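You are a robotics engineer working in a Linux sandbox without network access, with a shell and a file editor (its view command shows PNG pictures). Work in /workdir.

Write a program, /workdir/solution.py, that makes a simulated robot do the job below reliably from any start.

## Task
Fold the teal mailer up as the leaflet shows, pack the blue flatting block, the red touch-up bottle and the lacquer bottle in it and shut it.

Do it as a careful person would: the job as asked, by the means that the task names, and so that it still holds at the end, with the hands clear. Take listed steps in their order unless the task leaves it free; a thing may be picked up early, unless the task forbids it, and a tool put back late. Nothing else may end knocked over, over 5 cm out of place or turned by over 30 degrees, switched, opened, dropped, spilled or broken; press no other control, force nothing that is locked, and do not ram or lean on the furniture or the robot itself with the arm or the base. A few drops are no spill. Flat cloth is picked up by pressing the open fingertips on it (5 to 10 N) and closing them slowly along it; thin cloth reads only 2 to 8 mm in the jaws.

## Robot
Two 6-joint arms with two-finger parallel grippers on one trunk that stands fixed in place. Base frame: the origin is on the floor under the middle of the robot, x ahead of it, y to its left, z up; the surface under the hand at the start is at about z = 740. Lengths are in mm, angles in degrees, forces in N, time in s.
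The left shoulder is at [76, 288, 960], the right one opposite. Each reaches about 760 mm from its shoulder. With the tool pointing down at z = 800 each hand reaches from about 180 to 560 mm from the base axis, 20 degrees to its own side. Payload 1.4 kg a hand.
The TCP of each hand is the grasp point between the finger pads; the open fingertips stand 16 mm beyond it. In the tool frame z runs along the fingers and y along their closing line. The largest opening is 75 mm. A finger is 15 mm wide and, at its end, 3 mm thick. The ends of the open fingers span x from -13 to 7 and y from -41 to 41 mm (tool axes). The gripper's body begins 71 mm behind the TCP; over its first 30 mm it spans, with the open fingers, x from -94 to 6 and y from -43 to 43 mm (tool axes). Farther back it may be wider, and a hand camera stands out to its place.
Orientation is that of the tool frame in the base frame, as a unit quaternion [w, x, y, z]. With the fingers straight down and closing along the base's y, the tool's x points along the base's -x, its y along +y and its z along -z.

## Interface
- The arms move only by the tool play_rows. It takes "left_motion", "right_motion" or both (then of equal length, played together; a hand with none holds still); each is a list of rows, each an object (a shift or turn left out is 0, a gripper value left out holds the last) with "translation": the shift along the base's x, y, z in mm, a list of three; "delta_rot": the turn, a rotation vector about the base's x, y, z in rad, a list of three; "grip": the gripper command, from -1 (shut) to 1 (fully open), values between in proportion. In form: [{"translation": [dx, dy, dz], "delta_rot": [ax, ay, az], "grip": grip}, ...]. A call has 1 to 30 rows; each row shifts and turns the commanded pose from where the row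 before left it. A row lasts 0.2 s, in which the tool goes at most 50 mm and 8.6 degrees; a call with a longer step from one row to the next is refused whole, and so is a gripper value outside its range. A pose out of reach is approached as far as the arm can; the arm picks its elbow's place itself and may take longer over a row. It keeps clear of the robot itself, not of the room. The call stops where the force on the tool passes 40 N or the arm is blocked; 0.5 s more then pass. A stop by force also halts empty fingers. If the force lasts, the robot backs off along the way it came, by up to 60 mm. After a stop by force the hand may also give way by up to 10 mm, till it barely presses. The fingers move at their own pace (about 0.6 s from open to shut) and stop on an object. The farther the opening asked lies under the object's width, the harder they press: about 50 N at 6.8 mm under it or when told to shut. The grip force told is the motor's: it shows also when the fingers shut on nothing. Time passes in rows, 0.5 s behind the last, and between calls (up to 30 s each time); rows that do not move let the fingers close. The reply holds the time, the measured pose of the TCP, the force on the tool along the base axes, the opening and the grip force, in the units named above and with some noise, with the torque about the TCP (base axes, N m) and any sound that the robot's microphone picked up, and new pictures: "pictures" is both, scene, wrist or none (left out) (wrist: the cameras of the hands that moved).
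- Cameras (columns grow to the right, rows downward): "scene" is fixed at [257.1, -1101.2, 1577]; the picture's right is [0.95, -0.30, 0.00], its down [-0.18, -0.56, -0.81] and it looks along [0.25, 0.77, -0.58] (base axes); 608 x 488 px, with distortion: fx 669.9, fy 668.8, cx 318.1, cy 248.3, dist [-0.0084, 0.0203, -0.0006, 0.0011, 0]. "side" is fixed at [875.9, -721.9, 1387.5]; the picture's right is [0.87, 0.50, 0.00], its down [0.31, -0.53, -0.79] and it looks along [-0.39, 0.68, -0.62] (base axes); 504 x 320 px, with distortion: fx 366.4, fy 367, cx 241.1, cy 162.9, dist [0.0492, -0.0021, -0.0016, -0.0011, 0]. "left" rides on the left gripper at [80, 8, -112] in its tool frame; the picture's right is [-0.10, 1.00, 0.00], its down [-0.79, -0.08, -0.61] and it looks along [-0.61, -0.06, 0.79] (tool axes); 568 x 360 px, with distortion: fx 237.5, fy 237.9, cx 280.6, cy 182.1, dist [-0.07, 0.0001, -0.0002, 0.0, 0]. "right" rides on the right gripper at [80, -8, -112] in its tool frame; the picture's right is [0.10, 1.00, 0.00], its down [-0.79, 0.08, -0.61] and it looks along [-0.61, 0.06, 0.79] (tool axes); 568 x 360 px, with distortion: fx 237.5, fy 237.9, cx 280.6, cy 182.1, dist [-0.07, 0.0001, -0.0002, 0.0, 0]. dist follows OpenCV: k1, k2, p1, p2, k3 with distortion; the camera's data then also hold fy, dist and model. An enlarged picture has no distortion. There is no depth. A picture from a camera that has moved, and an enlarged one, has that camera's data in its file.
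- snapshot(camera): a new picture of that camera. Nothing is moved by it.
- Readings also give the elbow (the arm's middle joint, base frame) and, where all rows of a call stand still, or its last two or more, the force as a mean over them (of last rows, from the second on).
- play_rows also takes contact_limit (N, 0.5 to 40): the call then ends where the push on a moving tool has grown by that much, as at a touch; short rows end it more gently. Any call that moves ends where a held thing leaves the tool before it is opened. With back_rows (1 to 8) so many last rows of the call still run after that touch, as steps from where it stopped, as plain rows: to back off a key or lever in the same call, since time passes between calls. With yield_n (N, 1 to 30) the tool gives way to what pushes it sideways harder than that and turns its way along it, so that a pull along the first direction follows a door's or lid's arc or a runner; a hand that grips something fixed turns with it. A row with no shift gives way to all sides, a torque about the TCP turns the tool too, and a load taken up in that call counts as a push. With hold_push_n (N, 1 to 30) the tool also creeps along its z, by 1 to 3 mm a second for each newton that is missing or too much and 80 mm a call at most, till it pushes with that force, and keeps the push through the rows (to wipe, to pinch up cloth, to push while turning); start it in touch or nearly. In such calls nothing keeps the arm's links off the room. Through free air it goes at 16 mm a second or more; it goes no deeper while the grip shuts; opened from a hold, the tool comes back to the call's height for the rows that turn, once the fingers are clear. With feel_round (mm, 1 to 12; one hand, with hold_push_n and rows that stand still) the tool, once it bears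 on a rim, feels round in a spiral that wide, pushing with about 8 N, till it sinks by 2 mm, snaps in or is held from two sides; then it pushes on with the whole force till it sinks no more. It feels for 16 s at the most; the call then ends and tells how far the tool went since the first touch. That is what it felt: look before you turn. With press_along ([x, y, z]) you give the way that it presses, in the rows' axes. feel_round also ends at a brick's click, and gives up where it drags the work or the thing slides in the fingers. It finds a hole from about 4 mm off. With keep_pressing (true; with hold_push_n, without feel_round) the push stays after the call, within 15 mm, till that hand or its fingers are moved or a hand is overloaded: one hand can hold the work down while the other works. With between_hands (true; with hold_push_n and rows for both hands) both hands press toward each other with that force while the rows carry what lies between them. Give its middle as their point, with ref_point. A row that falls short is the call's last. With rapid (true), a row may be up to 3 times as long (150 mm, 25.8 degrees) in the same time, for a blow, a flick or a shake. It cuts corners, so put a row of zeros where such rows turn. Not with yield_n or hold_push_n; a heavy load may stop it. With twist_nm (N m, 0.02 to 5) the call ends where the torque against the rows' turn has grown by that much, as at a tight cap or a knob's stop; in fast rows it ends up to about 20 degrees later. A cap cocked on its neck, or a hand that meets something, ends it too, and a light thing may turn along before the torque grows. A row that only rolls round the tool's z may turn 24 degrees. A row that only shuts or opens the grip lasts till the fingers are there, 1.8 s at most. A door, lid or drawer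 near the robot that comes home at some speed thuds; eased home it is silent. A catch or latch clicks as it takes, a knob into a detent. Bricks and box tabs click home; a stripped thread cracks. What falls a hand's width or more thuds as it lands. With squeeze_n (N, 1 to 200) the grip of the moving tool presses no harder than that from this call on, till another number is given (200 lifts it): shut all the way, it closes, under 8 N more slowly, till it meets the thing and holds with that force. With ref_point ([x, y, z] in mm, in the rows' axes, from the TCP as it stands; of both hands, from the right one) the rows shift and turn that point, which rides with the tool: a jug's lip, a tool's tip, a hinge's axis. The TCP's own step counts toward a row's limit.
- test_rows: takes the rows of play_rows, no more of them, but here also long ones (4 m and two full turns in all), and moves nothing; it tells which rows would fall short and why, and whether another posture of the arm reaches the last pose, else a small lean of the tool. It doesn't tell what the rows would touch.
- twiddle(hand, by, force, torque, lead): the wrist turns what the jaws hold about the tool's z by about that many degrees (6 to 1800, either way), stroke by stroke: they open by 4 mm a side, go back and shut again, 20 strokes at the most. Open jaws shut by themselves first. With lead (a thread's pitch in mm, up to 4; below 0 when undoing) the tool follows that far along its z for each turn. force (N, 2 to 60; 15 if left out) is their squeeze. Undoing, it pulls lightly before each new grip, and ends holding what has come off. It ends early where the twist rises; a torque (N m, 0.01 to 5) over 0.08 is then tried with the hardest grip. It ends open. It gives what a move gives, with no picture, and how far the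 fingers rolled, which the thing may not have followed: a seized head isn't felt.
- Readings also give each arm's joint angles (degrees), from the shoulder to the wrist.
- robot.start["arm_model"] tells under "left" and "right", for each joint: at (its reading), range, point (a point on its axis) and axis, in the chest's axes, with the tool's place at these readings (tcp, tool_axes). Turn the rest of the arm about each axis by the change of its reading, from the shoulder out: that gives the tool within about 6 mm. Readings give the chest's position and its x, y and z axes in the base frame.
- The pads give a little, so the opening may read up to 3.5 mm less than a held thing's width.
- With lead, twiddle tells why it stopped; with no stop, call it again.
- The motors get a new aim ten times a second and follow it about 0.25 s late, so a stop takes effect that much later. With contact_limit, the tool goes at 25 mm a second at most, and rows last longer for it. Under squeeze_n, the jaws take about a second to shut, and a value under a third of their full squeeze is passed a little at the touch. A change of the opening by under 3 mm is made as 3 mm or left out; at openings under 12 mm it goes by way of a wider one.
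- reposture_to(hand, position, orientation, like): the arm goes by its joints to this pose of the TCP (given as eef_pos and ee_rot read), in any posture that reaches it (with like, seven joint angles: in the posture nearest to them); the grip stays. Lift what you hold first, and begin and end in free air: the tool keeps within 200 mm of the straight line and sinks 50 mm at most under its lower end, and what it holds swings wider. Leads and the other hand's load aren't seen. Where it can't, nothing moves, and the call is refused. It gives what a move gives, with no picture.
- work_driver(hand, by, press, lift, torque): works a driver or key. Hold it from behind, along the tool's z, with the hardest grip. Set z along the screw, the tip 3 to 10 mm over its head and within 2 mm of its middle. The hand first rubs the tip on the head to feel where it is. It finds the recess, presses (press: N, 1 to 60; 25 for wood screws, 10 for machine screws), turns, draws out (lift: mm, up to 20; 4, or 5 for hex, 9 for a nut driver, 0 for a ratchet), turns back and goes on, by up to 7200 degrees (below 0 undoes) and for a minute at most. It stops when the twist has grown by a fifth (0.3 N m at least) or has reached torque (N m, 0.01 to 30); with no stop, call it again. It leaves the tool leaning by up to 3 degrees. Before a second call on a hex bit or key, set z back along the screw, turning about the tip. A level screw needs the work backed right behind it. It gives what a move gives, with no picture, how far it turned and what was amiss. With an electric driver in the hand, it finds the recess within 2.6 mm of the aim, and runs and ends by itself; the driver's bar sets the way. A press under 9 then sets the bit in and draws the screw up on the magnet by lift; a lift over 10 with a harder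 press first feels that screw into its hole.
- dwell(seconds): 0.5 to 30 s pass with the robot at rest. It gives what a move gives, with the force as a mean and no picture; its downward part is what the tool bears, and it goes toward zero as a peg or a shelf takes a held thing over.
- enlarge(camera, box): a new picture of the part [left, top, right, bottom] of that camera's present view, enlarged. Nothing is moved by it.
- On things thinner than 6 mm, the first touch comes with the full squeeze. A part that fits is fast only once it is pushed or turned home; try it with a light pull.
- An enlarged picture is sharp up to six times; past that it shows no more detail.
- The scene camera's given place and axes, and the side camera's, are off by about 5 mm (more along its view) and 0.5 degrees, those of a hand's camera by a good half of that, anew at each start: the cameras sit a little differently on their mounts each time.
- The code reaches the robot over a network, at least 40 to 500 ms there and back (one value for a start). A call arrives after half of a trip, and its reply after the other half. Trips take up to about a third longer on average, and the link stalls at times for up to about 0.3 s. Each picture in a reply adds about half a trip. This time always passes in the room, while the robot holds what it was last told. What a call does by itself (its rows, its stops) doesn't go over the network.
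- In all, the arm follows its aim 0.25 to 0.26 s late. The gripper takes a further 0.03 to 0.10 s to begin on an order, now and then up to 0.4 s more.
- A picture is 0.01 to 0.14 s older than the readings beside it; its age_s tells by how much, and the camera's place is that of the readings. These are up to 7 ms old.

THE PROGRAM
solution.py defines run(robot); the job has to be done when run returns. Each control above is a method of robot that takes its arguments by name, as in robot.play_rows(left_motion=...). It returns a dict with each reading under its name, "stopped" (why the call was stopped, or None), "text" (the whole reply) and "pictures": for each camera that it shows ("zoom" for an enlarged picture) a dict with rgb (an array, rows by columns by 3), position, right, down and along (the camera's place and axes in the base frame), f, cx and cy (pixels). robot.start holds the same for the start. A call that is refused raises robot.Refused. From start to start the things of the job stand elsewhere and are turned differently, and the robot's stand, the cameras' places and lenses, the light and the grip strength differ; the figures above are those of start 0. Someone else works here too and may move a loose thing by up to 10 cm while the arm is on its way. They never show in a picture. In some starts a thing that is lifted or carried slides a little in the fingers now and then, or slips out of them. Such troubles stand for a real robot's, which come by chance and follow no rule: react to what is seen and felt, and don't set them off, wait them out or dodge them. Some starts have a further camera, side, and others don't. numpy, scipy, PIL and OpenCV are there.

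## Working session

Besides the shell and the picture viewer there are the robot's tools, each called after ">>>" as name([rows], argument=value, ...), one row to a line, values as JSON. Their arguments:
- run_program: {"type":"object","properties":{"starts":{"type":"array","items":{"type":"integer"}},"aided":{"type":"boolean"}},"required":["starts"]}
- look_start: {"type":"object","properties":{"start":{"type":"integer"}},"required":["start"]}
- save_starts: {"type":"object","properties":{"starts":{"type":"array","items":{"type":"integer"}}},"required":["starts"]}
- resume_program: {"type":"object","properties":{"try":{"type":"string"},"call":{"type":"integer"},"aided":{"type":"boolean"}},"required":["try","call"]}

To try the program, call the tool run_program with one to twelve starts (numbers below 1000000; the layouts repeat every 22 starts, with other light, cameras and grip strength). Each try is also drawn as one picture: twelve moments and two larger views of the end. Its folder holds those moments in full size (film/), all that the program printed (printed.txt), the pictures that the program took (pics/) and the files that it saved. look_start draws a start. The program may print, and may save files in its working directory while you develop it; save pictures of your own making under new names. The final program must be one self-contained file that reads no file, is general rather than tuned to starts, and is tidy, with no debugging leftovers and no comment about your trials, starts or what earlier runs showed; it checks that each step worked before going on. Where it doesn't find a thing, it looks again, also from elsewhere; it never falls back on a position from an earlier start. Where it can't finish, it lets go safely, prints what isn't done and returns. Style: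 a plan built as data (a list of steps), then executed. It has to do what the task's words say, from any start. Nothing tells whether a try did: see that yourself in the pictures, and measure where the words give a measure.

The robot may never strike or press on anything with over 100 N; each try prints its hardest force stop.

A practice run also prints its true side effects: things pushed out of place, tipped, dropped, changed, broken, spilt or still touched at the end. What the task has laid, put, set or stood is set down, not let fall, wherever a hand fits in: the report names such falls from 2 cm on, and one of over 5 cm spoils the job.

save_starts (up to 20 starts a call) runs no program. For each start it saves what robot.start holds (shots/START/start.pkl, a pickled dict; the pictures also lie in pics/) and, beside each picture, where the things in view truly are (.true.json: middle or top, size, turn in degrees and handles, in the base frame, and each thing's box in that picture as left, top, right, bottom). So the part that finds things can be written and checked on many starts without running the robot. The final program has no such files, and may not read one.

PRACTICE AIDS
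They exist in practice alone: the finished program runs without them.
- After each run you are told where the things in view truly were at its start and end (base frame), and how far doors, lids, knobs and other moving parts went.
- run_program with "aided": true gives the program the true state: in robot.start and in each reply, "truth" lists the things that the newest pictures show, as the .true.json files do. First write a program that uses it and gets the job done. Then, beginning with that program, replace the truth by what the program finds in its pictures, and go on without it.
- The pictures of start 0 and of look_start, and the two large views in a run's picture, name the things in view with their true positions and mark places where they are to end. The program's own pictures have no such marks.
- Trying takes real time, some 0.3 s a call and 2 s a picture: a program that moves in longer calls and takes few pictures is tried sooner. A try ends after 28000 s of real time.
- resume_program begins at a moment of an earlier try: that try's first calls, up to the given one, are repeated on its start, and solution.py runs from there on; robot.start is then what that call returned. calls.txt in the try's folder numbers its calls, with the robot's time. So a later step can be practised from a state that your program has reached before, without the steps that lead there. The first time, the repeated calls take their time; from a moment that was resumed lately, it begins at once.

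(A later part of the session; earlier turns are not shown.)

>>> run_program(starts=[39,40,42,43,44,45,46,48,49,52,55,57], aided=true)

```text
start 39: the program ran to its end; ended at 1204 s after 683 calls; force stops 0; side effects: none; picture: runs/093_start39/film.png
truly, at the start (base frame, mm): teal mailer middle [546.0, 104.0, 741.0], turned 108.0 degrees; blue flatting block middle [310.0, -202.0, 750.0], turned -135.0 degrees; teal mailer inside top [542.0, 103.0, 743.0], turned 108.0 degrees; red touch-up bottle middle [277.0, 454.0, 760.0], turned -65.0 degrees; lacquer bottle middle [477.0, 384.0, 760.0], turned -81.0 degrees; teal mailer tuck flap middle [320.0, 31.0, 741.0], turned to -0.0 degrees (shut 90.0, open 0.0); teal mailer lid middle [392.0, 55.0, 741.0], turned to -0.0 degrees (shut 90.0, open 0.0); teal mailer left lid wing middle [423.0, -39.0, 741.0], turned to 0.0 degrees (shut 90.0, open 0.0); teal mailer right lid wing middle [363.0, 148.0, 741.0], turned to 0.0 degrees (shut 90.0, open 0.0); teal mailer right back ear middle [438.0, 178.0, 741.0], turned to 0.0 degrees (shut 90.0, open 0.0); teal mailer back wall middle [468.0, 79.0, 741.0], turned to -0.0 degrees (shut 90.0, open 0.0); teal mailer right inner wall middle [488.0, 284.0, 741.0], turned to -0.0 degrees (shut 90.0, open 0.0); teal mailer left back ear middle [502.0, -20.0, 741.0], turned to 0.0 degrees (shut 90.0, open 0.0); teal mailer right wall top middle [499.0, 251.0, 741.0], turned to -0.0 degrees (shut 90.0, open 0.0); teal mailer right outer wall middle [510.0, 217.0, 741.0], turned to -0.0 degrees (shut 90.0, open 0.0); teal mailer left outer wall middle [582.0, -9.0, 741.0], turned to -0.0 degrees (shut 90.0, open 0.0)
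truly, at the end (base frame, mm): teal mailer middle [385.0, -3.0, 741.0], turned -90.0 degrees; blue flatting block middle [386.0, -34.0, 753.0], turned 180.0 degrees; teal mailer inside top [389.0, -3.0, 743.0], turned -90.0 degrees; red touch-up bottle middle [406.0, 32.0, 763.0], turned -139.0 degrees; lacquer bottle middle [369.0, 22.0, 763.0], turned -92.0 degrees; teal mailer right wall top middle [384.0, -86.0, 807.0], turned to 90.3 degrees (shut 90.0, open 0.0); teal mailer right front ear middle [356.0, -85.0, 773.0], turned to 89.4 degrees (shut 90.0, open 0.0); teal mailer left wall top middle [385.0, 80.0, 806.0], turned to 93.4 degrees (shut 90.0, open 0.0); teal mailer right outer wall middle [384.0, -89.0, 774.0], turned to 89.6 degrees (shut 90.0, open 0.0); teal mailer right inner wall middle [384.0, -82.0, 775.0], turned to 89.0 degrees (shut 90.0, open 0.0); teal mailer right lid wing middle [386.0, -77.0, 781.0], turned to 91.1 degrees (shut 90.0, open 0.0); teal mailer left front ear middle [357.0, 80.0, 773.0], turned to 89.4 degrees (shut 90.0, open 0.0); teal mailer right back ear middle [411.0, -86.0, 772.0], turned to 89.5 degrees (shut 90.0, open 0.0); teal mailer left outer wall middle [385.0, 83.0, 774.0], turned to 89.6 degrees (shut 90.0, open 0.0); teal mailer left inner wall middle [385.0, 76.0, 774.0], turned to 86.0 degrees (shut 90.0, open 0.0); teal mailer left lid wing middle [387.0, 72.0, 781.0], turned to 89.6 degrees (shut 90.0, open 0.0)
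truly, parts that move: teal mailer tuck flap turns from 90 (shut) to 0 (open) degrees: -0 at the start, -0 to 132.3 on the way, 88.2 at the end; teal mailer lid turns from 90 (shut) to 0 (open) degrees: -0 at the start, -3.7 to 91.5 on the way, 91.4 at the end; teal mailer left lid wing turns from 90 (shut) to 0 (open) degrees: 0 at the start, 0 to 152.4 on the way, 89.6 at the end; teal mailer right lid wing turns from 90 (shut) to 0 (open) degrees: 0 at the start, 0 to 153.6 on the way, 91.1 at the end; teal mailer right back ear turns from 90 (shut) to 0 (open) degrees: 0 at the start, -20.6 to 163 on the way, 89.5 at the end; teal mailer back wall turns from 90 (shut) to 0 (open) degrees: -0 at the start, -0.4 to 145.3 on the way, 91.2 at the end; teal mailer right inner wall turns from 90 (shut) to 0 (open) degrees: -0 at the start, -0 to 110.9 on the way, 89 at the end; teal mailer left back ear turns from 90 (shut) to 0 (open) degrees: 0 at the start, -20.6 to 154.2 on the way, 89.4 at the end

start 40: the program ran to its end; ended at 1208 s after 689 calls; force stops 0; side effects: none; picture: runs/093_start40/film.png
truly, at the start (base frame, mm): teal mailer middle [379.0, -161.0, 741.0], turned 139.0 degrees; blue flatting block middle [389.0, -446.0, 750.0], turned 158.0 degrees; teal mailer inside top [376.0, -164.0, 743.0], turned 139.0 degrees; red touch-up bottle middle [518.0, 69.0, 760.0], turned -77.0 degrees; lacquer bottle middle [452.0, 140.0, 760.0], turned 104.0 degrees; teal mailer back wall middle [326.0, -223.0, 741.0], turned to -0.0 degrees (shut 90.0, open 0.0); teal mailer lid middle [274.0, -283.0, 741.0], turned to -0.0 degrees (shut 90.0, open 0.0); teal mailer left back ear middle [406.0, -289.0, 741.0], turned to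 0.0 degrees (shut 90.0, open 0.0); teal mailer left lid wing middle [349.0, -347.0, 741.0], turned to 0.0 degrees (shut 90.0, open 0.0); teal mailer right lid wing middle [200.0, -219.0, 741.0], turned to 0.0 degrees (shut 90.0, open 0.0); teal mailer right back ear middle [248.0, -154.0, 741.0], turned to 0.0 degrees (shut 90.0, open 0.0); teal mailer tuck flap middle [224.0, -341.0, 741.0], turned to -0.0 degrees (shut 90.0, open 0.0); teal mailer left outer wall middle [469.0, -238.0, 741.0], turned to -0.0 degrees (shut 90.0, open 0.0); teal mailer right outer wall middle [289.0, -84.0, 741.0], turned to -0.0 degrees (shut 90.0, open 0.0); teal mailer left wall top middle [496.0, -261.0, 741.0], turned to -0.0 degrees (shut 90.0, open 0.0); teal mailer right wall top middle [262.0, -60.0, 741.0], turned to -0.0 degrees (shut 90.0, open 0.0)
truly, at the end (base frame, mm): teal mailer middle [398.0, -10.0, 741.0], turned -92.0 degrees; blue flatting block middle [397.0, -42.0, 753.0], turned 178.0 degrees; teal mailer inside top [402.0, -10.0, 743.0], turned -92.0 degrees; red touch-up bottle middle [417.0, 25.0, 763.0], turned -77.0 degrees; lacquer bottle middle [385.0, 18.0, 763.0], turned 122.0 degrees; teal mailer right wall top middle [395.0, -93.0, 806.0], turned to 92.3 degrees (shut 90.0, open 0.0); teal mailer right front ear middle [368.0, -92.0, 773.0], turned to 89.4 degrees (shut 90.0, open 0.0); teal mailer left wall top middle [400.0, 72.0, 806.0], turned to 91.6 degrees (shut 90.0, open 0.0); teal mailer right outer wall middle [395.0, -96.0, 774.0], turned to 89.6 degrees (shut 90.0, open 0.0); teal mailer right inner wall middle [396.0, -89.0, 775.0], turned to 87.1 degrees (shut 90.0, open 0.0); teal mailer right lid wing middle [398.0, -85.0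, 781.0], turned to 89.1 degrees (shut 90.0, open 0.0); teal mailer left front ear middle [372.0, 73.0, 773.0], turned to 89.4 degrees (shut 90.0, open 0.0); teal mailer left outer wall middle [400.0, 76.0, 774.0], turned to 89.6 degrees (shut 90.0, open 0.0); teal mailer right back ear middle [422.0, -94.0, 772.0], turned to 89.4 degrees (shut 90.0, open 0.0); teal mailer left inner wall middle [400.0, 69.0, 775.0], turned to 87.8 degrees (shut 90.0, open 0.0); teal mailer left lid wing middle [402.0, 64.0, 781.0], turned to 90.1 degrees (shut 90.0, open 0.0)
truly, parts that move: teal mailer back wall turns from 90 (shut) to 0 (open) degrees: -0 at the start, -0.2 to 146.4 on the way, 91.2 at the end; teal mailer lid turns from 90 (shut) to 0 (open) degrees: -0 at the start, -3.9 to 91.5 on the way, 91.4 at the end; teal mailer left back ear turns from 90 (shut) to 0 (open) degrees: 0 at the start, -23.9 to 157.2 on the way, 89.4 at the end; teal mailer left lid wing turns from 90 (shut) to 0 (open) degrees: 0 at the start, 0 to 153.9 on the way, 90.1 at the end; teal mailer right lid wing turns from 90 (shut) to 0 (open) degrees: 0 at the start, 0 to 149.1 on the way, 89.1 at the end; teal mailer right back ear turns from 90 (shut) to 0 (open) degrees: 0 at the start, -23.9 to 164.2 on the way, 89.4 at the end; teal mailer tuck flap turns from 90 (shut) to 0 (open) degrees: -0 at the start, -0 to 132.6 on the way, 88.2 at the end; teal mailer left outer wall turns from 90 (shut) to 0 (open) degrees: -0 at the start, -0.4 to 90.4 on the way, 89.6 at the end

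start 42: the program ran to its end; ended at 1290 s after 661 calls; force stops 0; side effects: none; picture: runs/093_start42/film.png
truly, at the start (base frame, mm): teal mailer middle [490.0, -247.0, 741.0], turned -54.0 degrees; blue flatting block middle [302.0, -336.0, 750.0], turned 119.0 degrees; teal mailer inside top [493.0, -244.0, 743.0], turned -54.0 degrees; red touch-up bottle middle [409.0, 134.0, 760.0], turned -87.0 degrees; lacquer bottle middle [429.0, -5.0, 760.0], turned -73.0 degrees; teal mailer left front ear middle [364.0, -209.0, 741.0], turned to -0.0 degrees (shut 90.0, open 0.0); teal mailer front wall middle [424.0, -294.0, 741.0], turned to 0.0 degrees (shut 90.0, open 0.0); teal mailer left outer wall middle [421.0, -150.0, 741.0], turned to -0.0 degrees (shut 90.0, open 0.0); teal mailer left wall top middle [400.0, -121.0, 741.0], turned to -0.0 degrees (shut 90.0, open 0.0); teal mailer left inner wall middle [380.0, -93.0, 741.0], turned to -0.0 degrees (shut 90.0, open 0.0); teal mailer right front ear middle [486.0, -378.0, 741.0], turned to -0.0 degrees (shut 90.0, open 0.0); teal mailer left back ear middle [494.0, -116.0, 741.0], turned to 0.0 degrees (shut 90.0, open 0.0); teal mailer back wall middle [556.0, -199.0, 741.0], turned to -0.0 degrees (shut 90.0, open 0.0); teal mailer right outer wall middle [559.0, -343.0, 741.0], turned to -0.0 degrees (shut 90.0, open 0.0); teal mailer right wall top middle [580.0, -372.0, 741.0], turned to -0.0 degrees (shut 90.0, open 0.0); teal mailer right back ear middle [616.0, -284.0, 741.0], turned to 0.0 degrees (shut 90.0, open 0.0)
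truly, at the end (base frame, mm): teal mailer middle [411.0, -6.0, 741.0], turned -90.0 degrees; blue flatting block middle [412.0, -39.0, 753.0], turned -179.0 degrees; teal mailer inside top [415.0, -6.0, 743.0], turned -90.0 degrees; lacquer bottle middle [396.0, 20.0, 763.0], turned -33.0 degrees; teal mailer right wall top middle [411.0, -89.0, 807.0], turned to 89.1 degrees (shut 90.0, open 0.0); teal mailer right front ear middle [383.0, -89.0, 773.0], turned to 89.4 degrees (shut 90.0, open 0.0); teal mailer right outer wall middle [411.0, -92.0, 774.0], turned to 89.6 degrees (shut 90.0, open 0.0); teal mailer left wall top middle [411.0, 77.0, 806.0], turned to 91.5 degrees (shut 90.0, open 0.0); teal mailer right inner wall middle [411.0, -85.0, 775.0], turned to 90.3 degrees (shut 90.0, open 0.0); teal mailer right lid wing middle [413.0, -81.0, 781.0], turned to 89.1 degrees (shut 90.0, open 0.0); teal mailer left front ear middle [383.0, 77.0, 773.0], turned to 89.4 degrees (shut 90.0, open 0.0); teal mailer right back ear middle [438.0, -89.0, 772.0], turned to 89.4 degrees (shut 90.0, open 0.0); teal mailer left outer wall middle [411.0, 80.0, 774.0], turned to 89.6 degrees (shut 90.0, open 0.0); teal mailer left inner wall middle [411.0, 73.0, 775.0], turned to 87.8 degrees (shut 90.0, open 0.0); teal mailer left lid wing middle [413.0, 69.0, 781.0], turned to 89.1 degrees (shut 90.0, open 0.0); teal mailer left back ear middle [438.0, 77.0, 772.0], turned to 89.4 degrees (shut 90.0, open 0.0)
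truly, parts that move: teal mailer left front ear turns from 90 (shut) to 0 (open) degrees: -0 at the start, -5.9 to 156.9 on the way, 89.4 at the end; teal mailer front wall turns from 90 (shut) to 0 (open) degrees: 0 at the start, -17.1 to 137.3 on the way, 89.2 at the end; teal mailer left outer wall turns from 90 (shut) to 0 (open) degrees: -0 at the start, -0.3 to 90.4 on the way, 89.6 at the end; teal mailer left wall top turns from 90 (shut) to 0 (open) degrees: -0 at the start, -0.4 to 98.7 on the way, 91.5 at the end; teal mailer left inner wall turns from 90 (shut) to 0 (open) degrees: -0 at the start, -0 to 111.2 on the way, 87.8 at the end; teal mailer right front ear turns from 90 (shut) to 0 (open) degrees: -0 at the start, -5.9 to 147.1 on the way, 89.4 at the end; teal mailer left back ear turns from 90 (shut) to 0 (open) degrees: 0 at the start, -17.3 to 150.9 on the way, 89.4 at the end; teal mailer back wall turns from 90 (shut) to 0 (open) degrees: -0 at the start, -0.3 to 144 on the way, 91.2 at the end

start 43: the program ran to its end; ended at 1396 s after 690 calls; force stops 1, the hardest at 40 N; side effects: none; picture: runs/093_start43/film.png
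truly, at the start (base frame, mm): teal mailer middle [505.0, 109.0, 741.0], turned 121.0 degrees; blue flatting block middle [371.0, -231.0, 750.0], turned 23.0 degrees; teal mailer inside top [502.0, 107.0, 743.0], turned 121.0 degrees; red touch-up bottle middle [362.0, 356.0, 760.0], turned -7.0 degrees; lacquer bottle middle [527.0, 444.0, 760.0], turned 86.0 degrees; teal mailer tuck flap middle [302.0, -13.0, 741.0], turned to -0.0 degrees (shut 90.0, open 0.0); teal mailer lid middle [367.0, 26.0, 741.0], turned to -0.0 degrees (shut 90.0, open 0.0); teal mailer right lid wing middle [317.0, 110.0, 741.0], turned to 0.0 degrees (shut 90.0, open 0.0); teal mailer left lid wing middle [418.0, -58.0, 741.0], turned to 0.0 degrees (shut 90.0, open 0.0); teal mailer right inner wall middle [407.0, 271.0, 741.0], turned to -0.0 degrees (shut 90.0, open 0.0); teal mailer right wall top middle [425.0, 242.0, 741.0], turned to -0.0 degrees (shut 90.0, open 0.0); teal mailer right back ear middle [383.0, 157.0, 741.0], turned to 0.0 degrees (shut 90.0, open 0.0); teal mailer back wall middle [435.0, 67.0, 741.0], turned to -0.0 degrees (shut 90.0, open 0.0); teal mailer right outer wall middle [444.0, 211.0, 741.0], turned to -0.0 degrees (shut 90.0, open 0.0); teal mailer left back ear middle [490.0, -21.0, 741.0], turned to 0.0 degrees (shut 90.0, open 0.0); teal mailer right front ear middle [520.0, 240.0, 741.0], turned to -0.0 degrees (shut 90.0, open 0.0)
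truly, at the end (base frame, mm): teal mailer middle [409.0, -11.0, 741.0], turned -92.0 degrees; blue flatting block middle [400.0, -41.0, 753.0], turned -4.0 degrees; teal mailer inside top [413.0, -11.0, 743.0], turned -92.0 degrees; red touch-up bottle middle [426.0, 24.0, 763.0], turned -20.0 degrees; lacquer bottle middle [395.0, 17.0, 763.0], turned 66.0 degrees; teal mailer right wall top middle [407.0, -94.0, 806.0], turned to 91.3 degrees (shut 90.0, open 0.0); teal mailer right front ear middle [379.0, -93.0, 773.0], turned to 89.4 degrees (shut 90.0, open 0.0); teal mailer right outer wall middle [407.0, -97.0, 774.0], turned to 89.6 degrees (shut 90.0, open 0.0); teal mailer left wall top middle [412.0, 72.0, 807.0], turned to 89.7 degrees (shut 90.0, open 0.0); teal mailer right inner wall middle [407.0, -90.0, 775.0], turned to 88.1 degrees (shut 90.0, open 0.0); teal mailer right lid wing middle [409.0, -85.0, 781.0], turned to 92.0 degrees (shut 90.0, open 0.0); teal mailer left front ear middle [384.0, 72.0, 773.0], turned to 89.4 degrees (shut 90.0, open 0.0); teal mailer right back ear middle [434.0, -94.0, 772.0], turned to 89.4 degrees (shut 90.0, open 0.0); teal mailer left outer wall middle [412.0, 75.0, 774.0], turned to 89.6 degrees (shut 90.0, open 0.0); teal mailer left inner wall middle [412.0, 68.0, 775.0], turned to 89.7 degrees (shut 90.0, open 0.0); teal mailer left lid wing middle [414.0, 64.0, 781.0], turned to 89.1 degrees (shut 90.0, open 0.0)
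truly, parts that move: teal mailer tuck flap turns from 90 (shut) to 0 (open) degrees: -0 at the start, -0 to 121.2 on the way, 88.1 at the end; teal mailer lid turns from 90 (shut) to 0 (open) degrees: -0 at the start, -3.6 to 91.5 on the way, 91.5 at the end; teal mailer right lid wing turns from 90 (shut) to 0 (open) degrees: 0 at the start, 0 to 157.5 on the way, 92 at the end; teal mailer left lid wing turns from 90 (shut) to 0 (open) degrees: 0 at the start, 0 to 152 on the way, 89.1 at the end; teal mailer right inner wall turns from 90 (shut) to 0 (open) degrees: -0 at the start, -0 to 111.2 on the way, 88.1 at the end; teal mailer right wall top turns from 90 (shut) to 0 (open) degrees: -0 at the start, -0.1 to 97.6 on the way, 91.3 at the end; teal mailer right back ear turns from 90 (shut) to 0 (open) degrees: 0 at the start, -20.7 to 166.7 on the way, 89.4 at the end; teal mailer back wall turns from 90 (shut) to 0 (open) degrees: -0 at the start, -0.3 to 145.3 on the way, 91.2 at the end

start 44: the program ran to its end; ended at 1238 s after 680 calls; force stops 1, the hardest at 40 N; side effects: none; picture: runs/093_start44/film.png
truly, at the start (base frame, mm): teal mailer middle [500.0, -141.0, 741.0], turned -15.0 degrees; blue flatting block middle [496.0, -311.0, 750.0], turned -150.0 degrees; teal mailer inside top [501.0, -137.0, 743.0], turned -15.0 degrees; red touch-up bottle middle [708.0, 124.0, 760.0], turned 0.0 degrees; lacquer bottle middle [380.0, 35.0, 760.0], turned -9.0 degrees; teal mailer left lid wing middle [447.0, 40.0, 741.0], turned to 0.0 degrees (shut 90.0, open 0.0); teal mailer left front ear middle [379.0, -191.0, 741.0], turned to -0.0 degrees (shut 90.0, open 0.0); teal mailer left back ear middle [421.0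, -37.0, 741.0], turned to 0.0 degrees (shut 90.0, open 0.0); teal mailer left wall top middle [351.0, -101.0, 741.0], turned to -0.0 degrees (shut 90.0, open 0.0); teal mailer left outer wall middle [386.0, -110.0, 741.0], turned to -0.0 degrees (shut 90.0, open 0.0); teal mailer left inner wall middle [318.0, -92.0, 741.0], turned to -0.0 degrees (shut 90.0, open 0.0); teal mailer front wall middle [479.0, -219.0, 741.0], turned to 0.0 degrees (shut 90.0, open 0.0); teal mailer lid middle [542.0, 15.0, 741.0], turned to -0.0 degrees (shut 90.0, open 0.0); teal mailer tuck flap middle [562.0, 88.0, 741.0], turned to -0.0 degrees (shut 90.0, open 0.0); teal mailer back wall middle [522.0, -62.0, 741.0], turned to -0.0 degrees (shut 90.0, open 0.0); teal mailer right front ear middle [580.0, -245.0, 741.0], turned to -0.0 degrees (shut 90.0, open 0.0)
truly, at the end (base frame, mm): teal mailer middle [385.0, -20.0, 741.0], turned -96.0 degrees; blue flatting block middle [382.0, -50.0, 753.0], turned 174.0 degrees; teal mailer inside top [389.0, -21.0, 743.0], turned -96.0 degrees; red touch-up bottle middle [408.0, 17.0, 763.0], turned 9.0 degrees; lacquer bottle middle [377.0, 10.0, 763.0], turned 26.0 degrees; teal mailer right wall top middle [376.0, -103.0, 806.0], turned to 92.4 degrees (shut 90.0, open 0.0); teal mailer right outer wall middle [376.0, -106.0, 774.0], turned to 89.6 degrees (shut 90.0, open 0.0); teal mailer right front ear middle [348.0, -99.0, 773.0], turned to 89.4 degrees (shut 90.0, open 0.0); teal mailer right inner wall middle [376.0, -99.0, 775.0], turned to 87.0 degrees (shut 90.0, open 0.0); teal mailer right lid wing middle [379.0, -95.0, 781.0], turned to 89.5 degrees (shut 90.0, open 0.0); teal mailer left wall top middle [394.0, 62.0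, 806.0], turned to 91.4 degrees (shut 90.0, open 0.0); teal mailer right back ear middle [403.0, -105.0, 772.0], turned to 89.4 degrees (shut 90.0, open 0.0); teal mailer left front ear middle [366.0, 65.0, 773.0], turned to 89.4 degrees (shut 90.0, open 0.0); teal mailer left outer wall middle [394.0, 65.0, 774.0], turned to 89.6 degrees (shut 90.0, open 0.0); teal mailer left inner wall middle [394.0, 58.0, 775.0], turned to 88.0 degrees (shut 90.0, open 0.0); teal mailer left lid wing middle [395.0, 52.0, 781.0], turned to 92.9 degrees (shut 90.0, open 0.0)
truly, parts that move: teal mailer left lid wing turns from 90 (shut) to 0 (open) degrees: 0 at the start, 0 to 156.7 on the way, 92.9 at the end; teal mailer left front ear turns from 90 (shut) to 0 (open) degrees: -0 at the start, -11.1 to 156.6 on the way, 89.4 at the end; teal mailer left back ear turns from 90 (shut) to 0 (open) degrees: 0 at the start, -19.4 to 158.5 on the way, 89.4 at the end; teal mailer left wall top turns from 90 (shut) to 0 (open) degrees: -0 at the start, -0.4 to 98.5 on the way, 91.4 at the end; teal mailer left outer wall turns from 90 (shut) to 0 (open) degrees: -0 at the start, -0.3 to 90.5 on the way, 89.6 at the end; teal mailer left inner wall turns from 90 (shut) to 0 (open) degrees: -0 at the start, -0 to 110.6 on the way, 88 at the end; teal mailer front wall turns from 90 (shut) to 0 (open) degrees: 0 at the start, -16.4 to 140.3 on the way, 89.2 at the end; teal mailer lid turns from 90 (shut) to 0 (open) degrees: -0 at the start, -3.4 to 91.5 on the way, 91.5 at the end

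start 45: the program ran to its end; ended at 1246 s after 749 calls; force stops 0; side effects: none; picture: runs/093_start45/film.png
truly, at the start (base frame, mm): teal mailer middle [477.0, 5.0, 741.0], turned -141.0 degrees; blue flatting block middle [521.0, -408.0, 750.0], turned 161.0 degrees; teal mailer inside top [480.0, 2.0, 743.0], turned -141.0 degrees; red touch-up bottle middle [383.0, 147.0, 760.0], turned 161.0 degrees; lacquer bottle middle [496.0, 266.0, 760.0], turned -123.0 degrees; teal mailer right inner wall middle [331.0, -115.0, 741.0], turned to -0.0 degrees (shut 90.0, open 0.0); teal mailer right wall top middle [358.0, -93.0, 741.0], turned to -0.0 degrees (shut 90.0, open 0.0); teal mailer right back ear middle [448.0, -123.0, 741.0], turned to 0.0 degrees (shut 90.0, open 0.0); teal mailer right outer wall middle [386.0, -70.0, 741.0], turned to -0.0 degrees (shut 90.0, open 0.0); teal mailer right front ear middle [346.0, 1.0, 741.0], turned to -0.0 degrees (shut 90.0, open 0.0); teal mailer front wall middle [426.0, 68.0, 741.0], turned to 0.0 degrees (shut 90.0, open 0.0); teal mailer right lid wing middle [503.0, -182.0, 741.0], turned to 0.0 degrees (shut 90.0, open 0.0); teal mailer left front ear middle [507.0, 133.0, 741.0], turned to -0.0 degrees (shut 90.0, open 0.0); teal mailer back wall middle [529.0, -58.0, 741.0], turned to -0.0 degrees (shut 90.0, open 0.0); teal mailer lid middle [580.0, -120.0, 741.0], turned to -0.0 degrees (shut 90.0, open 0.0); teal mailer left outer wall middle [569.0, 80.0, 741.0], turned to -0.0 degrees (shut 90.0, open 0.0)
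truly, at the end (base frame, mm): teal mailer middle [457.0, 10.0, 741.0], turned -76.0 degrees; blue flatting block middle [460.0, -21.0, 753.0], turned -166.0 degrees; teal mailer inside top [461.0, 11.0, 743.0], turned -76.0 degrees; red touch-up bottle middle [467.0, 54.0, 763.0], turned -160.0 degrees; lacquer bottle middle [434.0, 39.0, 763.0], turned -112.0 degrees; teal mailer left wall top middle [437.0, 90.0, 807.0], turned to 89.6 degrees (shut 90.0, open 0.0); teal mailer left lid wing middle [435.0, 82.0, 815.0], turned to 88.9 degrees (shut 90.0, open 0.0); teal mailer left front ear middle [410.0, 83.0, 772.0], turned to 89.4 degrees (shut 90.0, open 0.0); teal mailer left outer wall middle [436.0, 94.0, 774.0], turned to 89.6 degrees (shut 90.0, open 0.0); teal mailer left inner wall middle [438.0, 87.0, 775.0], turned to 89.7 degrees (shut 90.0, open 0.0); teal mailer left back ear middle [463.0, 97.0, 772.0], turned to 89.4 degrees (shut 90.0, open 0.0); teal mailer right lid wing middle [472.0, -62.0, 815.0], turned to 91.3 degrees (shut 90.0, open 0.0); teal mailer right front ear middle [452.0, -77.0, 772.0], turned to 89.4 degrees (shut 90.0, open 0.0); teal mailer right wall top middle [478.0, -70.0, 806.0], turned to 91.9 degrees (shut 90.0, open 0.0); teal mailer tuck flap middle [402.0, -4.0, 858.0], turned to 42.6 degrees (shut 90.0, open 0.0); teal mailer right outer wall middle [479.0, -73.0, 774.0], turned to 89.6 degrees (shut 90.0, open 0.0)
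truly, parts that move: teal mailer right inner wall turns from 90 (shut) to 0 (open) degrees: -0 at the start, -0 to 111.5 on the way, 87.5 at the end; teal mailer right wall top turns from 90 (shut) to 0 (open) degrees: -0 at the start, -1.3 to 97.7 on the way, 91.9 at the end; teal mailer right back ear turns from 90 (shut) to 0 (open) degrees: 0 at the start, -20 to 167.9 on the way, 89.5 at the end; teal mailer right outer wall turns from 90 (shut) to 0 (open) degrees: -0 at the start, -3.3 to 90.5 on the way, 89.6 at the end; teal mailer right front ear turns from 90 (shut) to 0 (open) degrees: -0 at the start, -5.6 to 154.8 on the way, 89.4 at the end; teal mailer front wall turns from 90 (shut) to 0 (open) degrees: 0 at the start, -16.5 to 137.7 on the way, 90.6 at the end; teal mailer right lid wing turns from 90 (shut) to 0 (open) degrees: 0 at the start, 0 to 158.5 on the way, 91.3 at the end; teal mailer left front ear turns from 90 (shut) to 0 (open) degrees: -0 at the start, -5.6 to 152.1 on the way, 89.4 at the end
Could not shut the lid: the mailer is not where it should be
Could not shut the lid: the lid stands at 57 degrees
Could not shut the lid: the mailer is not where it should be

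start 46: the program ran to its end; ended at 1230 s after 673 calls; force stops 0; side effects: none; picture: runs/093_start46/film.png
truly, at the start (base frame, mm): teal mailer middle [503.0, -72.0, 741.0], turned -144.0 degrees; blue flatting block middle [398.0, -443.0, 750.0], turned -26.0 degrees; teal mailer inside top [505.0, -75.0, 743.0], turned -144.0 degrees; red touch-up bottle middle [426.0, 88.0, 760.0], turned -51.0 degrees; lacquer bottle middle [363.0, 53.0, 760.0], turned 44.0 degrees; teal mailer right inner wall middle [349.0, -182.0, 741.0], turned to -0.0 degrees (shut 90.0, open 0.0); teal mailer right wall top middle [377.0, -162.0, 741.0], turned to -0.0 degrees (shut 90.0, open 0.0); teal mailer right outer wall middle [406.0, -141.0, 741.0], turned to -0.0 degrees (shut 90.0, open 0.0); teal mailer right back ear middle [465.0, -197.0, 741.0], turned to 0.0 degrees (shut 90.0, open 0.0); teal mailer right front ear middle [372.0, -67.0, 741.0], turned to -0.0 degrees (shut 90.0, open 0.0); teal mailer right lid wing middle [517.0, -260.0, 741.0], turned to 0.0 degrees (shut 90.0, open 0.0); teal mailer back wall middle [550.0, -138.0, 741.0], turned to -0.0 degrees (shut 90.0, open 0.0); teal mailer front wall middle [456.0, -6.0, 741.0], turned to 0.0 degrees (shut 90.0, open 0.0); teal mailer lid middle [597.0, -203.0, 741.0], turned to -0.0 degrees (shut 90.0, open 0.0); teal mailer tuck flap middle [641.0, -265.0, 741.0], turned to -0.0 degrees (shut 90.0, open 0.0); teal mailer left back ear middle [634.0, -76.0, 741.0], turned to 0.0 degrees (shut 90.0, open 0.0)
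truly, at the end (base frame, mm): teal mailer middle [394.0, -10.0, 741.0], turned -92.0 degrees; blue flatting block middle [394.0, -39.0, 753.0], turned -1.0 degrees; teal mailer inside top [398.0, -10.0, 743.0], turned -92.0 degrees; red touch-up bottle middle [413.0, 24.0, 763.0], turned -19.0 degrees; lacquer bottle middle [381.0, 20.0, 763.0], turned 80.0 degrees; teal mailer right wall top middle [391.0, -92.0, 806.0], turned to 91.3 degrees (shut 90.0, open 0.0); teal mailer right front ear middle [364.0, -91.0, 773.0], turned to 89.4 degrees (shut 90.0, open 0.0); teal mailer left wall top middle [397.0, 73.0, 807.0], turned to 89.5 degrees (shut 90.0, open 0.0); teal mailer right outer wall middle [391.0, -96.0, 774.0], turned to 89.6 degrees (shut 90.0, open 0.0); teal mailer right inner wall middle [392.0, -88.0, 775.0], turned to 88.1 degrees (shut 90.0, open 0.0); teal mailer right lid wing middle [394.0, -85.0, 781.0], turned to 89.1 degrees (shut 90.0, open 0.0); teal mailer left front ear middle [369.0, 74.0, 773.0], turned to 89.4 degrees (shut 90.0, open 0.0); teal mailer left outer wall middle [397.0, 76.0, 774.0], turned to 89.6 degrees (shut 90.0, open 0.0); teal mailer right back ear middle [418.0, -93.0, 772.0], turned to 89.4 degrees (shut 90.0, open 0.0); teal mailer left inner wall middle [396.0, 69.0, 775.0], turned to 89.9 degrees (shut 90.0, open 0.0); teal mailer left lid wing middle [398.0, 64.0, 781.0], turned to 91.6 degrees (shut 90.0, open 0.0)
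truly, parts that move: teal mailer right inner wall turns from 90 (shut) to 0 (open) degrees: -0 at the start, -0 to 112 on the way, 88.1 at the end; teal mailer right wall top turns from 90 (shut) to 0 (open) degrees: -0 at the start, -1.5 to 96.1 on the way, 91.3 at the end; teal mailer right outer wall turns from 90 (shut) to 0 (open) degrees: -0 at the start, -3.6 to 90.6 on the way, 89.6 at the end; teal mailer right back ear turns from 90 (shut) to 0 (open) degrees: 0 at the start, -19.3 to 164.1 on the way, 89.4 at the end; teal mailer right front ear turns from 90 (shut) to 0 (open) degrees: -0 at the start, -7.7 to 155.4 on the way, 89.4 at the end; teal mailer right lid wing turns from 90 (shut) to 0 (open) degrees: 0 at the start, 0 to 149.4 on the way, 89.1 at the end; teal mailer back wall turns from 90 (shut) to 0 (open) degrees: -0 at the start, -0.2 to 144.8 on the way, 91.2 at the end; teal mailer front wall turns from 90 (shut) to 0 (open) degrees: 0 at the start, -16 to 138.4 on the way, 89.2 at the end

start 48: the program ran to its end; ended at 1198 s after 704 calls; force stops 0; side effects: none; picture: runs/093_start48/film.png
truly, at the start (base frame, mm): teal mailer middle [510.0, -59.0, 741.0], turned 12.0 degrees; blue flatting block middle [335.0, -209.0, 750.0], turned 5.0 degrees; teal mailer inside top [509.0, -55.0, 743.0], turned 12.0 degrees; red touch-up bottle middle [433.0, 292.0, 760.0], turned 147.0 degrees; lacquer bottle middle [573.0, 200.0, 760.0], turned 3.0 degrees; teal mailer left inner wall middle [325.0, -98.0, 741.0], turned to -0.0 degrees (shut 90.0, open 0.0); teal mailer left wall top middle [359.0, -91.0, 741.0], turned to -0.0 degrees (shut 90.0, open 0.0); teal mailer left outer wall middle [394.0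, -83.0, 741.0], turned to -0.0 degrees (shut 90.0, open 0.0); teal mailer left back ear middle [392.0, -2.0, 741.0], turned to 0.0 degrees (shut 90.0, open 0.0); teal mailer left front ear middle [425.0, -158.0, 741.0], turned to -0.0 degrees (shut 90.0, open 0.0); teal mailer left lid wing middle [380.0, 78.0, 741.0], turned to 0.0 degrees (shut 90.0, open 0.0); teal mailer back wall middle [493.0, 21.0, 741.0], turned to -0.0 degrees (shut 90.0, open 0.0); teal mailer front wall middle [527.0, -138.0, 741.0], turned to 0.0 degrees (shut 90.0, open 0.0); teal mailer lid middle [476.0, 99.0, 741.0], turned to -0.0 degrees (shut 90.0, open 0.0); teal mailer tuck flap middle [460.0, 174.0, 741.0], turned to -0.0 degrees (shut 90.0, open 0.0); teal mailer right back ear middle [595.0, 41.0, 741.0], turned to 0.0 degrees (shut 90.0, open 0.0)
truly, at the end (base frame, mm): teal mailer middle [394.0, -8.0, 741.0], turned -93.0 degrees; blue flatting block middle [391.0, -40.0, 753.0], turned -3.0 degrees; teal mailer inside top [398.0, -8.0, 743.0], turned -93.0 degrees; red touch-up bottle middle [413.0, 27.0, 763.0], turned 149.0 degrees; lacquer bottle middle [382.0, 18.0, 763.0], turned 9.0 degrees; teal mailer right wall top middle [390.0, -91.0, 806.0], turned to 91.2 degrees (shut 90.0, open 0.0); teal mailer left wall top middle [399.0, 75.0, 806.0], turned to 93.2 degrees (shut 90.0, open 0.0); teal mailer right front ear middle [362.0, -89.0, 773.0], turned to 89.4 degrees (shut 90.0, open 0.0); teal mailer right outer wall middle [390.0, -94.0, 774.0], turned to 89.6 degrees (shut 90.0, open 0.0); teal mailer left front ear middle [371.0, 76.0, 773.0], turned to 89.4 degrees (shut 90.0, open 0.0); teal mailer right inner wall middle [390.0, -87.0, 775.0], turned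 to 88.2 degrees (shut 90.0, open 0.0); teal mailer right lid wing middle [392.0, -83.0, 781.0], turned to 89.1 degrees (shut 90.0, open 0.0); teal mailer left outer wall middle [399.0, 78.0, 774.0], turned to 89.6 degrees (shut 90.0, open 0.0); teal mailer right back ear middle [417.0, -92.0, 772.0], turned to 89.4 degrees (shut 90.0, open 0.0); teal mailer left inner wall middle [398.0, 71.0, 774.0], turned to 86.2 degrees (shut 90.0, open 0.0); teal mailer left lid wing middle [400.0, 66.0, 781.0], turned to 91.7 degrees (shut 90.0, open 0.0)
truly, parts that move: teal mailer left inner wall turns from 90 (shut) to 0 (open) degrees: -0 at the start, -0 to 110.3 on the way, 86.2 at the end; teal mailer left wall top turns from 90 (shut) to 0 (open) degrees: -0 at the start, -0.4 to 99.1 on the way, 93.2 at the end; teal mailer left outer wall turns from 90 (shut) to 0 (open) degrees: -0 at the start, -0.4 to 90.5 on the way, 89.6 at the end; teal mailer left back ear turns from 90 (shut) to 0 (open) degrees: 0 at the start, -24.5 to 156.6 on the way, 89.4 at the end; teal mailer left front ear turns from 90 (shut) to 0 (open) degrees: -0 at the start, -11.6 to 157.2 on the way, 89.4 at the end; teal mailer left lid wing turns from 90 (shut) to 0 (open) degrees: 0 at the start, 0 to 158.9 on the way, 91.7 at the end; teal mailer back wall turns from 90 (shut) to 0 (open) degrees: -0 at the start, -0.3 to 146.7 on the way, 91.2 at the end; teal mailer front wall turns from 90 (shut) to 0 (open) degrees: 0 at the start, -11.8 to 140.6 on the way, 89.2 at the end

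start 49: the program ran to its end; ended at 1278 s after 662 calls; force stops 1, the hardest at 40 N; side effects: none; picture: runs/093_start49/film.png
truly, at the start (base frame, mm): teal mailer middle [481.0, 28.0, 741.0], turned -48.0 degrees; blue flatting block middle [435.0, -362.0, 750.0], turned 55.0 degrees; teal mailer inside top [484.0, 30.0, 743.0], turned -48.0 degrees; red touch-up bottle middle [398.0, 280.0, 760.0], turned -3.0 degrees; lacquer bottle middle [496.0, 311.0, 760.0], turned -118.0 degrees; teal mailer left inner wall middle [354.0, 168.0, 741.0], turned to -0.0 degrees (shut 90.0, open 0.0); teal mailer left wall top middle [378.0, 142.0, 741.0], turned to -0.0 degrees (shut 90.0, open 0.0); teal mailer left outer wall middle [402.0, 116.0, 741.0], turned to -0.0 degrees (shut 90.0, open 0.0); teal mailer left back ear middle [471.0, 158.0, 741.0], turned to 0.0 degrees (shut 90.0, open 0.0); teal mailer left front ear middle [352.0, 51.0, 741.0], turned to -0.0 degrees (shut 90.0, open 0.0); teal mailer left lid wing middle [535.0, 208.0, 741.0], turned to 0.0 degrees (shut 90.0, open 0.0); teal mailer front wall middle [421.0, -27.0, 741.0], turned to 0.0 degrees (shut 90.0, open 0.0); teal mailer back wall middle [542.0, 82.0, 741.0], turned to -0.0 degrees (shut 90.0, open 0.0); teal mailer right front ear middle [491.0, -103.0, 741.0], turned to -0.0 degrees (shut 90.0, open 0.0); teal mailer lid middle [601.0, 136.0, 741.0], turned to -0.0 degrees (shut 90.0, open 0.0); teal mailer tuck flap middle [658.0, 186.0, 741.0], turned to -0.0 degrees (shut 90.0, open 0.0)
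truly, at the end (base frame, mm): teal mailer middle [412.0, -23.0, 741.0], turned -96.0 degrees; blue flatting block middle [403.0, -53.0, 753.0], turned -7.0 degrees; teal mailer inside top [416.0, -24.0, 743.0], turned -96.0 degrees; red touch-up bottle middle [439.0, 14.0, 763.0], turned -5.0 degrees; lacquer bottle middle [406.0, 6.0, 763.0], turned -131.0 degrees; teal mailer right wall top middle [403.0, -105.0, 806.0], turned to 93.5 degrees (shut 90.0, open 0.0); teal mailer right front ear middle [375.0, -102.0, 773.0], turned to 89.4 degrees (shut 90.0, open 0.0); teal mailer right outer wall middle [402.0, -109.0, 774.0], turned to 89.6 degrees (shut 90.0, open 0.0); teal mailer right inner wall middle [403.0, -102.0, 774.0], turned to 85.9 degrees (shut 90.0, open 0.0); teal mailer right lid wing middle [406.0, -97.0, 781.0], turned to 91.5 degrees (shut 90.0, open 0.0); teal mailer left wall top middle [421.0, 59.0, 806.0], turned to 91.2 degrees (shut 90.0, open 0.0); teal mailer right back ear middle [429.0, -108.0, 772.0], turned to 89.4 degrees (shut 90.0, open 0.0); teal mailer left front ear middle [393.0, 62.0, 773.0], turned to 89.4 degrees (shut 90.0, open 0.0); teal mailer left outer wall middle [421.0, 62.0, 774.0], turned to 89.6 degrees (shut 90.0, open 0.0); teal mailer left inner wall middle [420.0, 55.0, 775.0], turned to 88.1 degrees (shut 90.0, open 0.0); teal mailer left lid wing middle [422.0, 51.0, 781.0], turned to 89.1 degrees (shut 90.0, open 0.0)
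truly, parts that move: teal mailer left inner wall turns from 90 (shut) to 0 (open) degrees: -0 at the start, -0 to 108.4 on the way, 88.1 at the end; teal mailer left wall top turns from 90 (shut) to 0 (open) degrees: -0 at the start, -0.4 to 98.3 on the way, 91.2 at the end; teal mailer left outer wall turns from 90 (shut) to 0 (open) degrees: -0 at the start, -0.2 to 90.4 on the way, 89.6 at the end; teal mailer left back ear turns from 90 (shut) to 0 (open) degrees: 0 at the start, -15.8 to 152.9 on the way, 89.4 at the end; teal mailer left front ear turns from 90 (shut) to 0 (open) degrees: -0 at the start, -9 to 161.4 on the way, 89.4 at the end; teal mailer left lid wing turns from 90 (shut) to 0 (open) degrees: 0 at the start, 0 to 149.8 on the way, 89.1 at the end; teal mailer front wall turns from 90 (shut) to 0 (open) degrees: 0 at the start, -6.4 to 139.3 on the way, 89.2 at the end; teal mailer back wall turns from 90 (shut) to 0 (open) degrees: -0 at the start, -0.6 to 143.7 on the way, 91.2 at the end

start 52: the program ran to its end; ended at 1160 s after 678 calls; force stops 0; side effects: none; picture: runs/093_start52/film.png
truly, at the start (base frame, mm): teal mailer middle [442.0, 19.0, 741.0], turned 162.0 degrees; blue flatting block middle [457.0, -306.0, 750.0], turned -114.0 degrees; teal mailer inside top [440.0, 15.0, 743.0], turned 162.0 degrees; red touch-up bottle middle [403.0, 218.0, 760.0], turned 129.0 degrees; lacquer bottle middle [560.0, 326.0, 760.0], turned -149.0 degrees; teal mailer right front ear middle [368.0, 127.0, 741.0], turned to -0.0 degrees (shut 90.0, open 0.0); teal mailer right inner wall middle [262.0, 78.0, 741.0], turned to -0.0 degrees (shut 90.0, open 0.0); teal mailer right wall top middle [295.0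, 67.0, 741.0], turned to -0.0 degrees (shut 90.0, open 0.0); teal mailer right outer wall middle [329.0, 56.0, 741.0], turned to -0.0 degrees (shut 90.0, open 0.0); teal mailer right lid wing middle [298.0, -103.0, 741.0], turned to 0.0 degrees (shut 90.0, open 0.0); teal mailer right back ear middle [318.0, -25.0, 741.0], turned to 0.0 degrees (shut 90.0, open 0.0); teal mailer lid middle [391.0, -135.0, 741.0], turned to -0.0 degrees (shut 90.0, open 0.0); teal mailer front wall middle [467.0, 96.0, 741.0], turned to 0.0 degrees (shut 90.0, open 0.0); teal mailer back wall middle [416.0, -59.0, 741.0], turned to -0.0 degrees (shut 90.0, open 0.0); teal mailer tuck flap middle [367.0, -207.0, 741.0], turned to -0.0 degrees (shut 90.0, open 0.0); teal mailer left lid wing middle [484.0, -165.0, 741.0], turned to 0.0 degrees (shut 90.0, open 0.0)
truly, at the end (base frame, mm): teal mailer middle [410.0, -3.0, 741.0], turned -98.0 degrees; blue flatting block middle [403.0, -34.0, 753.0], turned 172.0 degrees; teal mailer inside top [414.0, -3.0, 743.0], turned -98.0 degrees; red touch-up bottle middle [438.0, 30.0, 763.0], turned 136.0 degrees; lacquer bottle middle [401.0, 26.0, 763.0], turned -160.0 degrees; teal mailer right wall top middle [398.0, -85.0, 806.0], turned to 91.0 degrees (shut 90.0, open 0.0); teal mailer right outer wall middle [398.0, -88.0, 774.0], turned to 89.6 degrees (shut 90.0, open 0.0); teal mailer right front ear middle [371.0, -81.0, 773.0], turned to 89.4 degrees (shut 90.0, open 0.0); teal mailer right inner wall middle [399.0, -81.0, 775.0], turned to 88.3 degrees (shut 90.0, open 0.0); teal mailer right lid wing middle [401.0, -76.0, 781.0], turned to 91.5 degrees (shut 90.0, open 0.0); teal mailer right back ear middle [425.0, -88.0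, 772.0], turned to 89.4 degrees (shut 90.0, open 0.0); teal mailer left wall top middle [422.0, 79.0, 806.0], turned to 91.2 degrees (shut 90.0, open 0.0); teal mailer left front ear middle [394.0, 83.0, 773.0], turned to 89.4 degrees (shut 90.0, open 0.0); teal mailer left outer wall middle [423.0, 82.0, 774.0], turned to 89.6 degrees (shut 90.0, open 0.0); teal mailer left inner wall middle [422.0, 75.0, 775.0], turned to 88.2 degrees (shut 90.0, open 0.0); teal mailer left lid wing middle [423.0, 71.0, 781.0], turned to 89.1 degrees (shut 90.0, open 0.0)
truly, parts that move: teal mailer right front ear turns from 90 (shut) to 0 (open) degrees: -0 at the start, -11.3 to 157.4 on the way, 89.4 at the end; teal mailer right inner wall turns from 90 (shut) to 0 (open) degrees: -0 at the start, -9.9 to 111.2 on the way, 88.3 at the end; teal mailer right wall top turns from 90 (shut) to 0 (open) degrees: -0 at the start, -9.5 to 91.9 on the way, 91 at the end; teal mailer right outer wall turns from 90 (shut) to 0 (open) degrees: -0 at the start, -6.1 to 90.5 on the way, 89.6 at the end; teal mailer right lid wing turns from 90 (shut) to 0 (open) degrees: 0 at the start, 0 to 153.5 on the way, 91.5 at the end; teal mailer right back ear turns from 90 (shut) to 0 (open) degrees: 0 at the start, -10.5 to 162.2 on the way, 89.4 at the end; teal mailer lid turns from 90 (shut) to 0 (open) degrees: -0 at the start, -3.6 to 91.5 on the way, 91.4 at the end; teal mailer front wall turns from 90 (shut) to 0 (open) degrees: 0 at the start, -15.4 to 140.4 on the way, 89.2 at the end

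start 55: the program ran to its end; ended at 1485 s after 756 calls; force stops 0; side effects: none; picture: runs/093_start55/film.png
truly, at the start (base frame, mm): teal mailer middle [458.0, -76.0, 741.0], turned 92.0 degrees; blue flatting block middle [619.0, -299.0, 750.0], turned 81.0 degrees; teal mailer inside top [454.0, -77.0, 743.0], turned 92.0 degrees; red touch-up bottle middle [406.0, 179.0, 760.0], turned 166.0 degrees; lacquer bottle middle [324.0, 155.0, 760.0], turned -82.0 degrees; teal mailer left lid wing middle [300.0, -180.0, 741.0], turned to 0.0 degrees (shut 90.0, open 0.0); teal mailer lid middle [296.0, -81.0, 741.0], turned to -0.0 degrees (shut 90.0, open 0.0); teal mailer right lid wing middle [294.0, 17.0, 741.0], turned to 0.0 degrees (shut 90.0, open 0.0); teal mailer left back ear middle [381.0, -183.0, 741.0], turned to 0.0 degrees (shut 90.0, open 0.0); teal mailer back wall middle [376.0, -79.0, 741.0], turned to -0.0 degrees (shut 90.0, open 0.0); teal mailer right back ear middle [374.0, 25.0, 741.0], turned to 0.0 degrees (shut 90.0, open 0.0); teal mailer tuck flap middle [220.0, -84.0, 741.0], turned to -0.0 degrees (shut 90.0, open 0.0); teal mailer right inner wall middle [452.0, 113.0, 741.0], turned to -0.0 degrees (shut 90.0, open 0.0); teal mailer right wall top middle [453.0, 78.0, 741.0], turned to -0.0 degrees (shut 90.0, open 0.0); teal mailer right outer wall middle [454.0, 42.0, 741.0], turned to -0.0 degrees (shut 90.0, open 0.0); teal mailer left outer wall middle [461.0, -195.0, 741.0], turned to -0.0 degrees (shut 90.0, open 0.0)
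truly, at the end (base frame, mm): teal mailer middle [398.0, -6.0, 741.0], turned -92.0 degrees; blue flatting block middle [403.0, -38.0, 753.0], turned -1.0 degrees; teal mailer inside top [402.0, -6.0, 743.0], turned -92.0 degrees; red touch-up bottle middle [418.0, 33.0, 763.0], turned -165.0 degrees; teal mailer right wall top middle [395.0, -88.0, 806.0], turned to 90.7 degrees (shut 90.0, open 0.0); teal mailer right front ear middle [367.0, -87.0, 773.0], turned to 89.4 degrees (shut 90.0, open 0.0); teal mailer left wall top middle [400.0, 77.0, 807.0], turned to 89.9 degrees (shut 90.0, open 0.0); teal mailer right outer wall middle [395.0, -92.0, 774.0], turned to 89.6 degrees (shut 90.0, open 0.0); teal mailer right inner wall middle [395.0, -85.0, 775.0], turned to 88.6 degrees (shut 90.0, open 0.0); teal mailer right lid wing middle [397.0, -80.0, 781.0], turned to 91.4 degrees (shut 90.0, open 0.0); teal mailer left front ear middle [372.0, 78.0, 773.0], turned to 89.4 degrees (shut 90.0, open 0.0); teal mailer right back ear middle [422.0, -89.0, 772.0], turned to 89.5 degrees (shut 90.0, open 0.0); teal mailer left outer wall middle [400.0, 80.0, 774.0], turned to 89.6 degrees (shut 90.0, open 0.0); teal mailer left inner wall middle [400.0, 73.0, 775.0], turned to 89.5 degrees (shut 90.0, open 0.0); teal mailer left lid wing middle [402.0, 69.0, 781.0], turned to 89.1 degrees (shut 90.0, open 0.0); teal mailer left back ear middle [427.0, 76.0, 772.0], turned to 89.4 degrees (shut 90.0, open 0.0)
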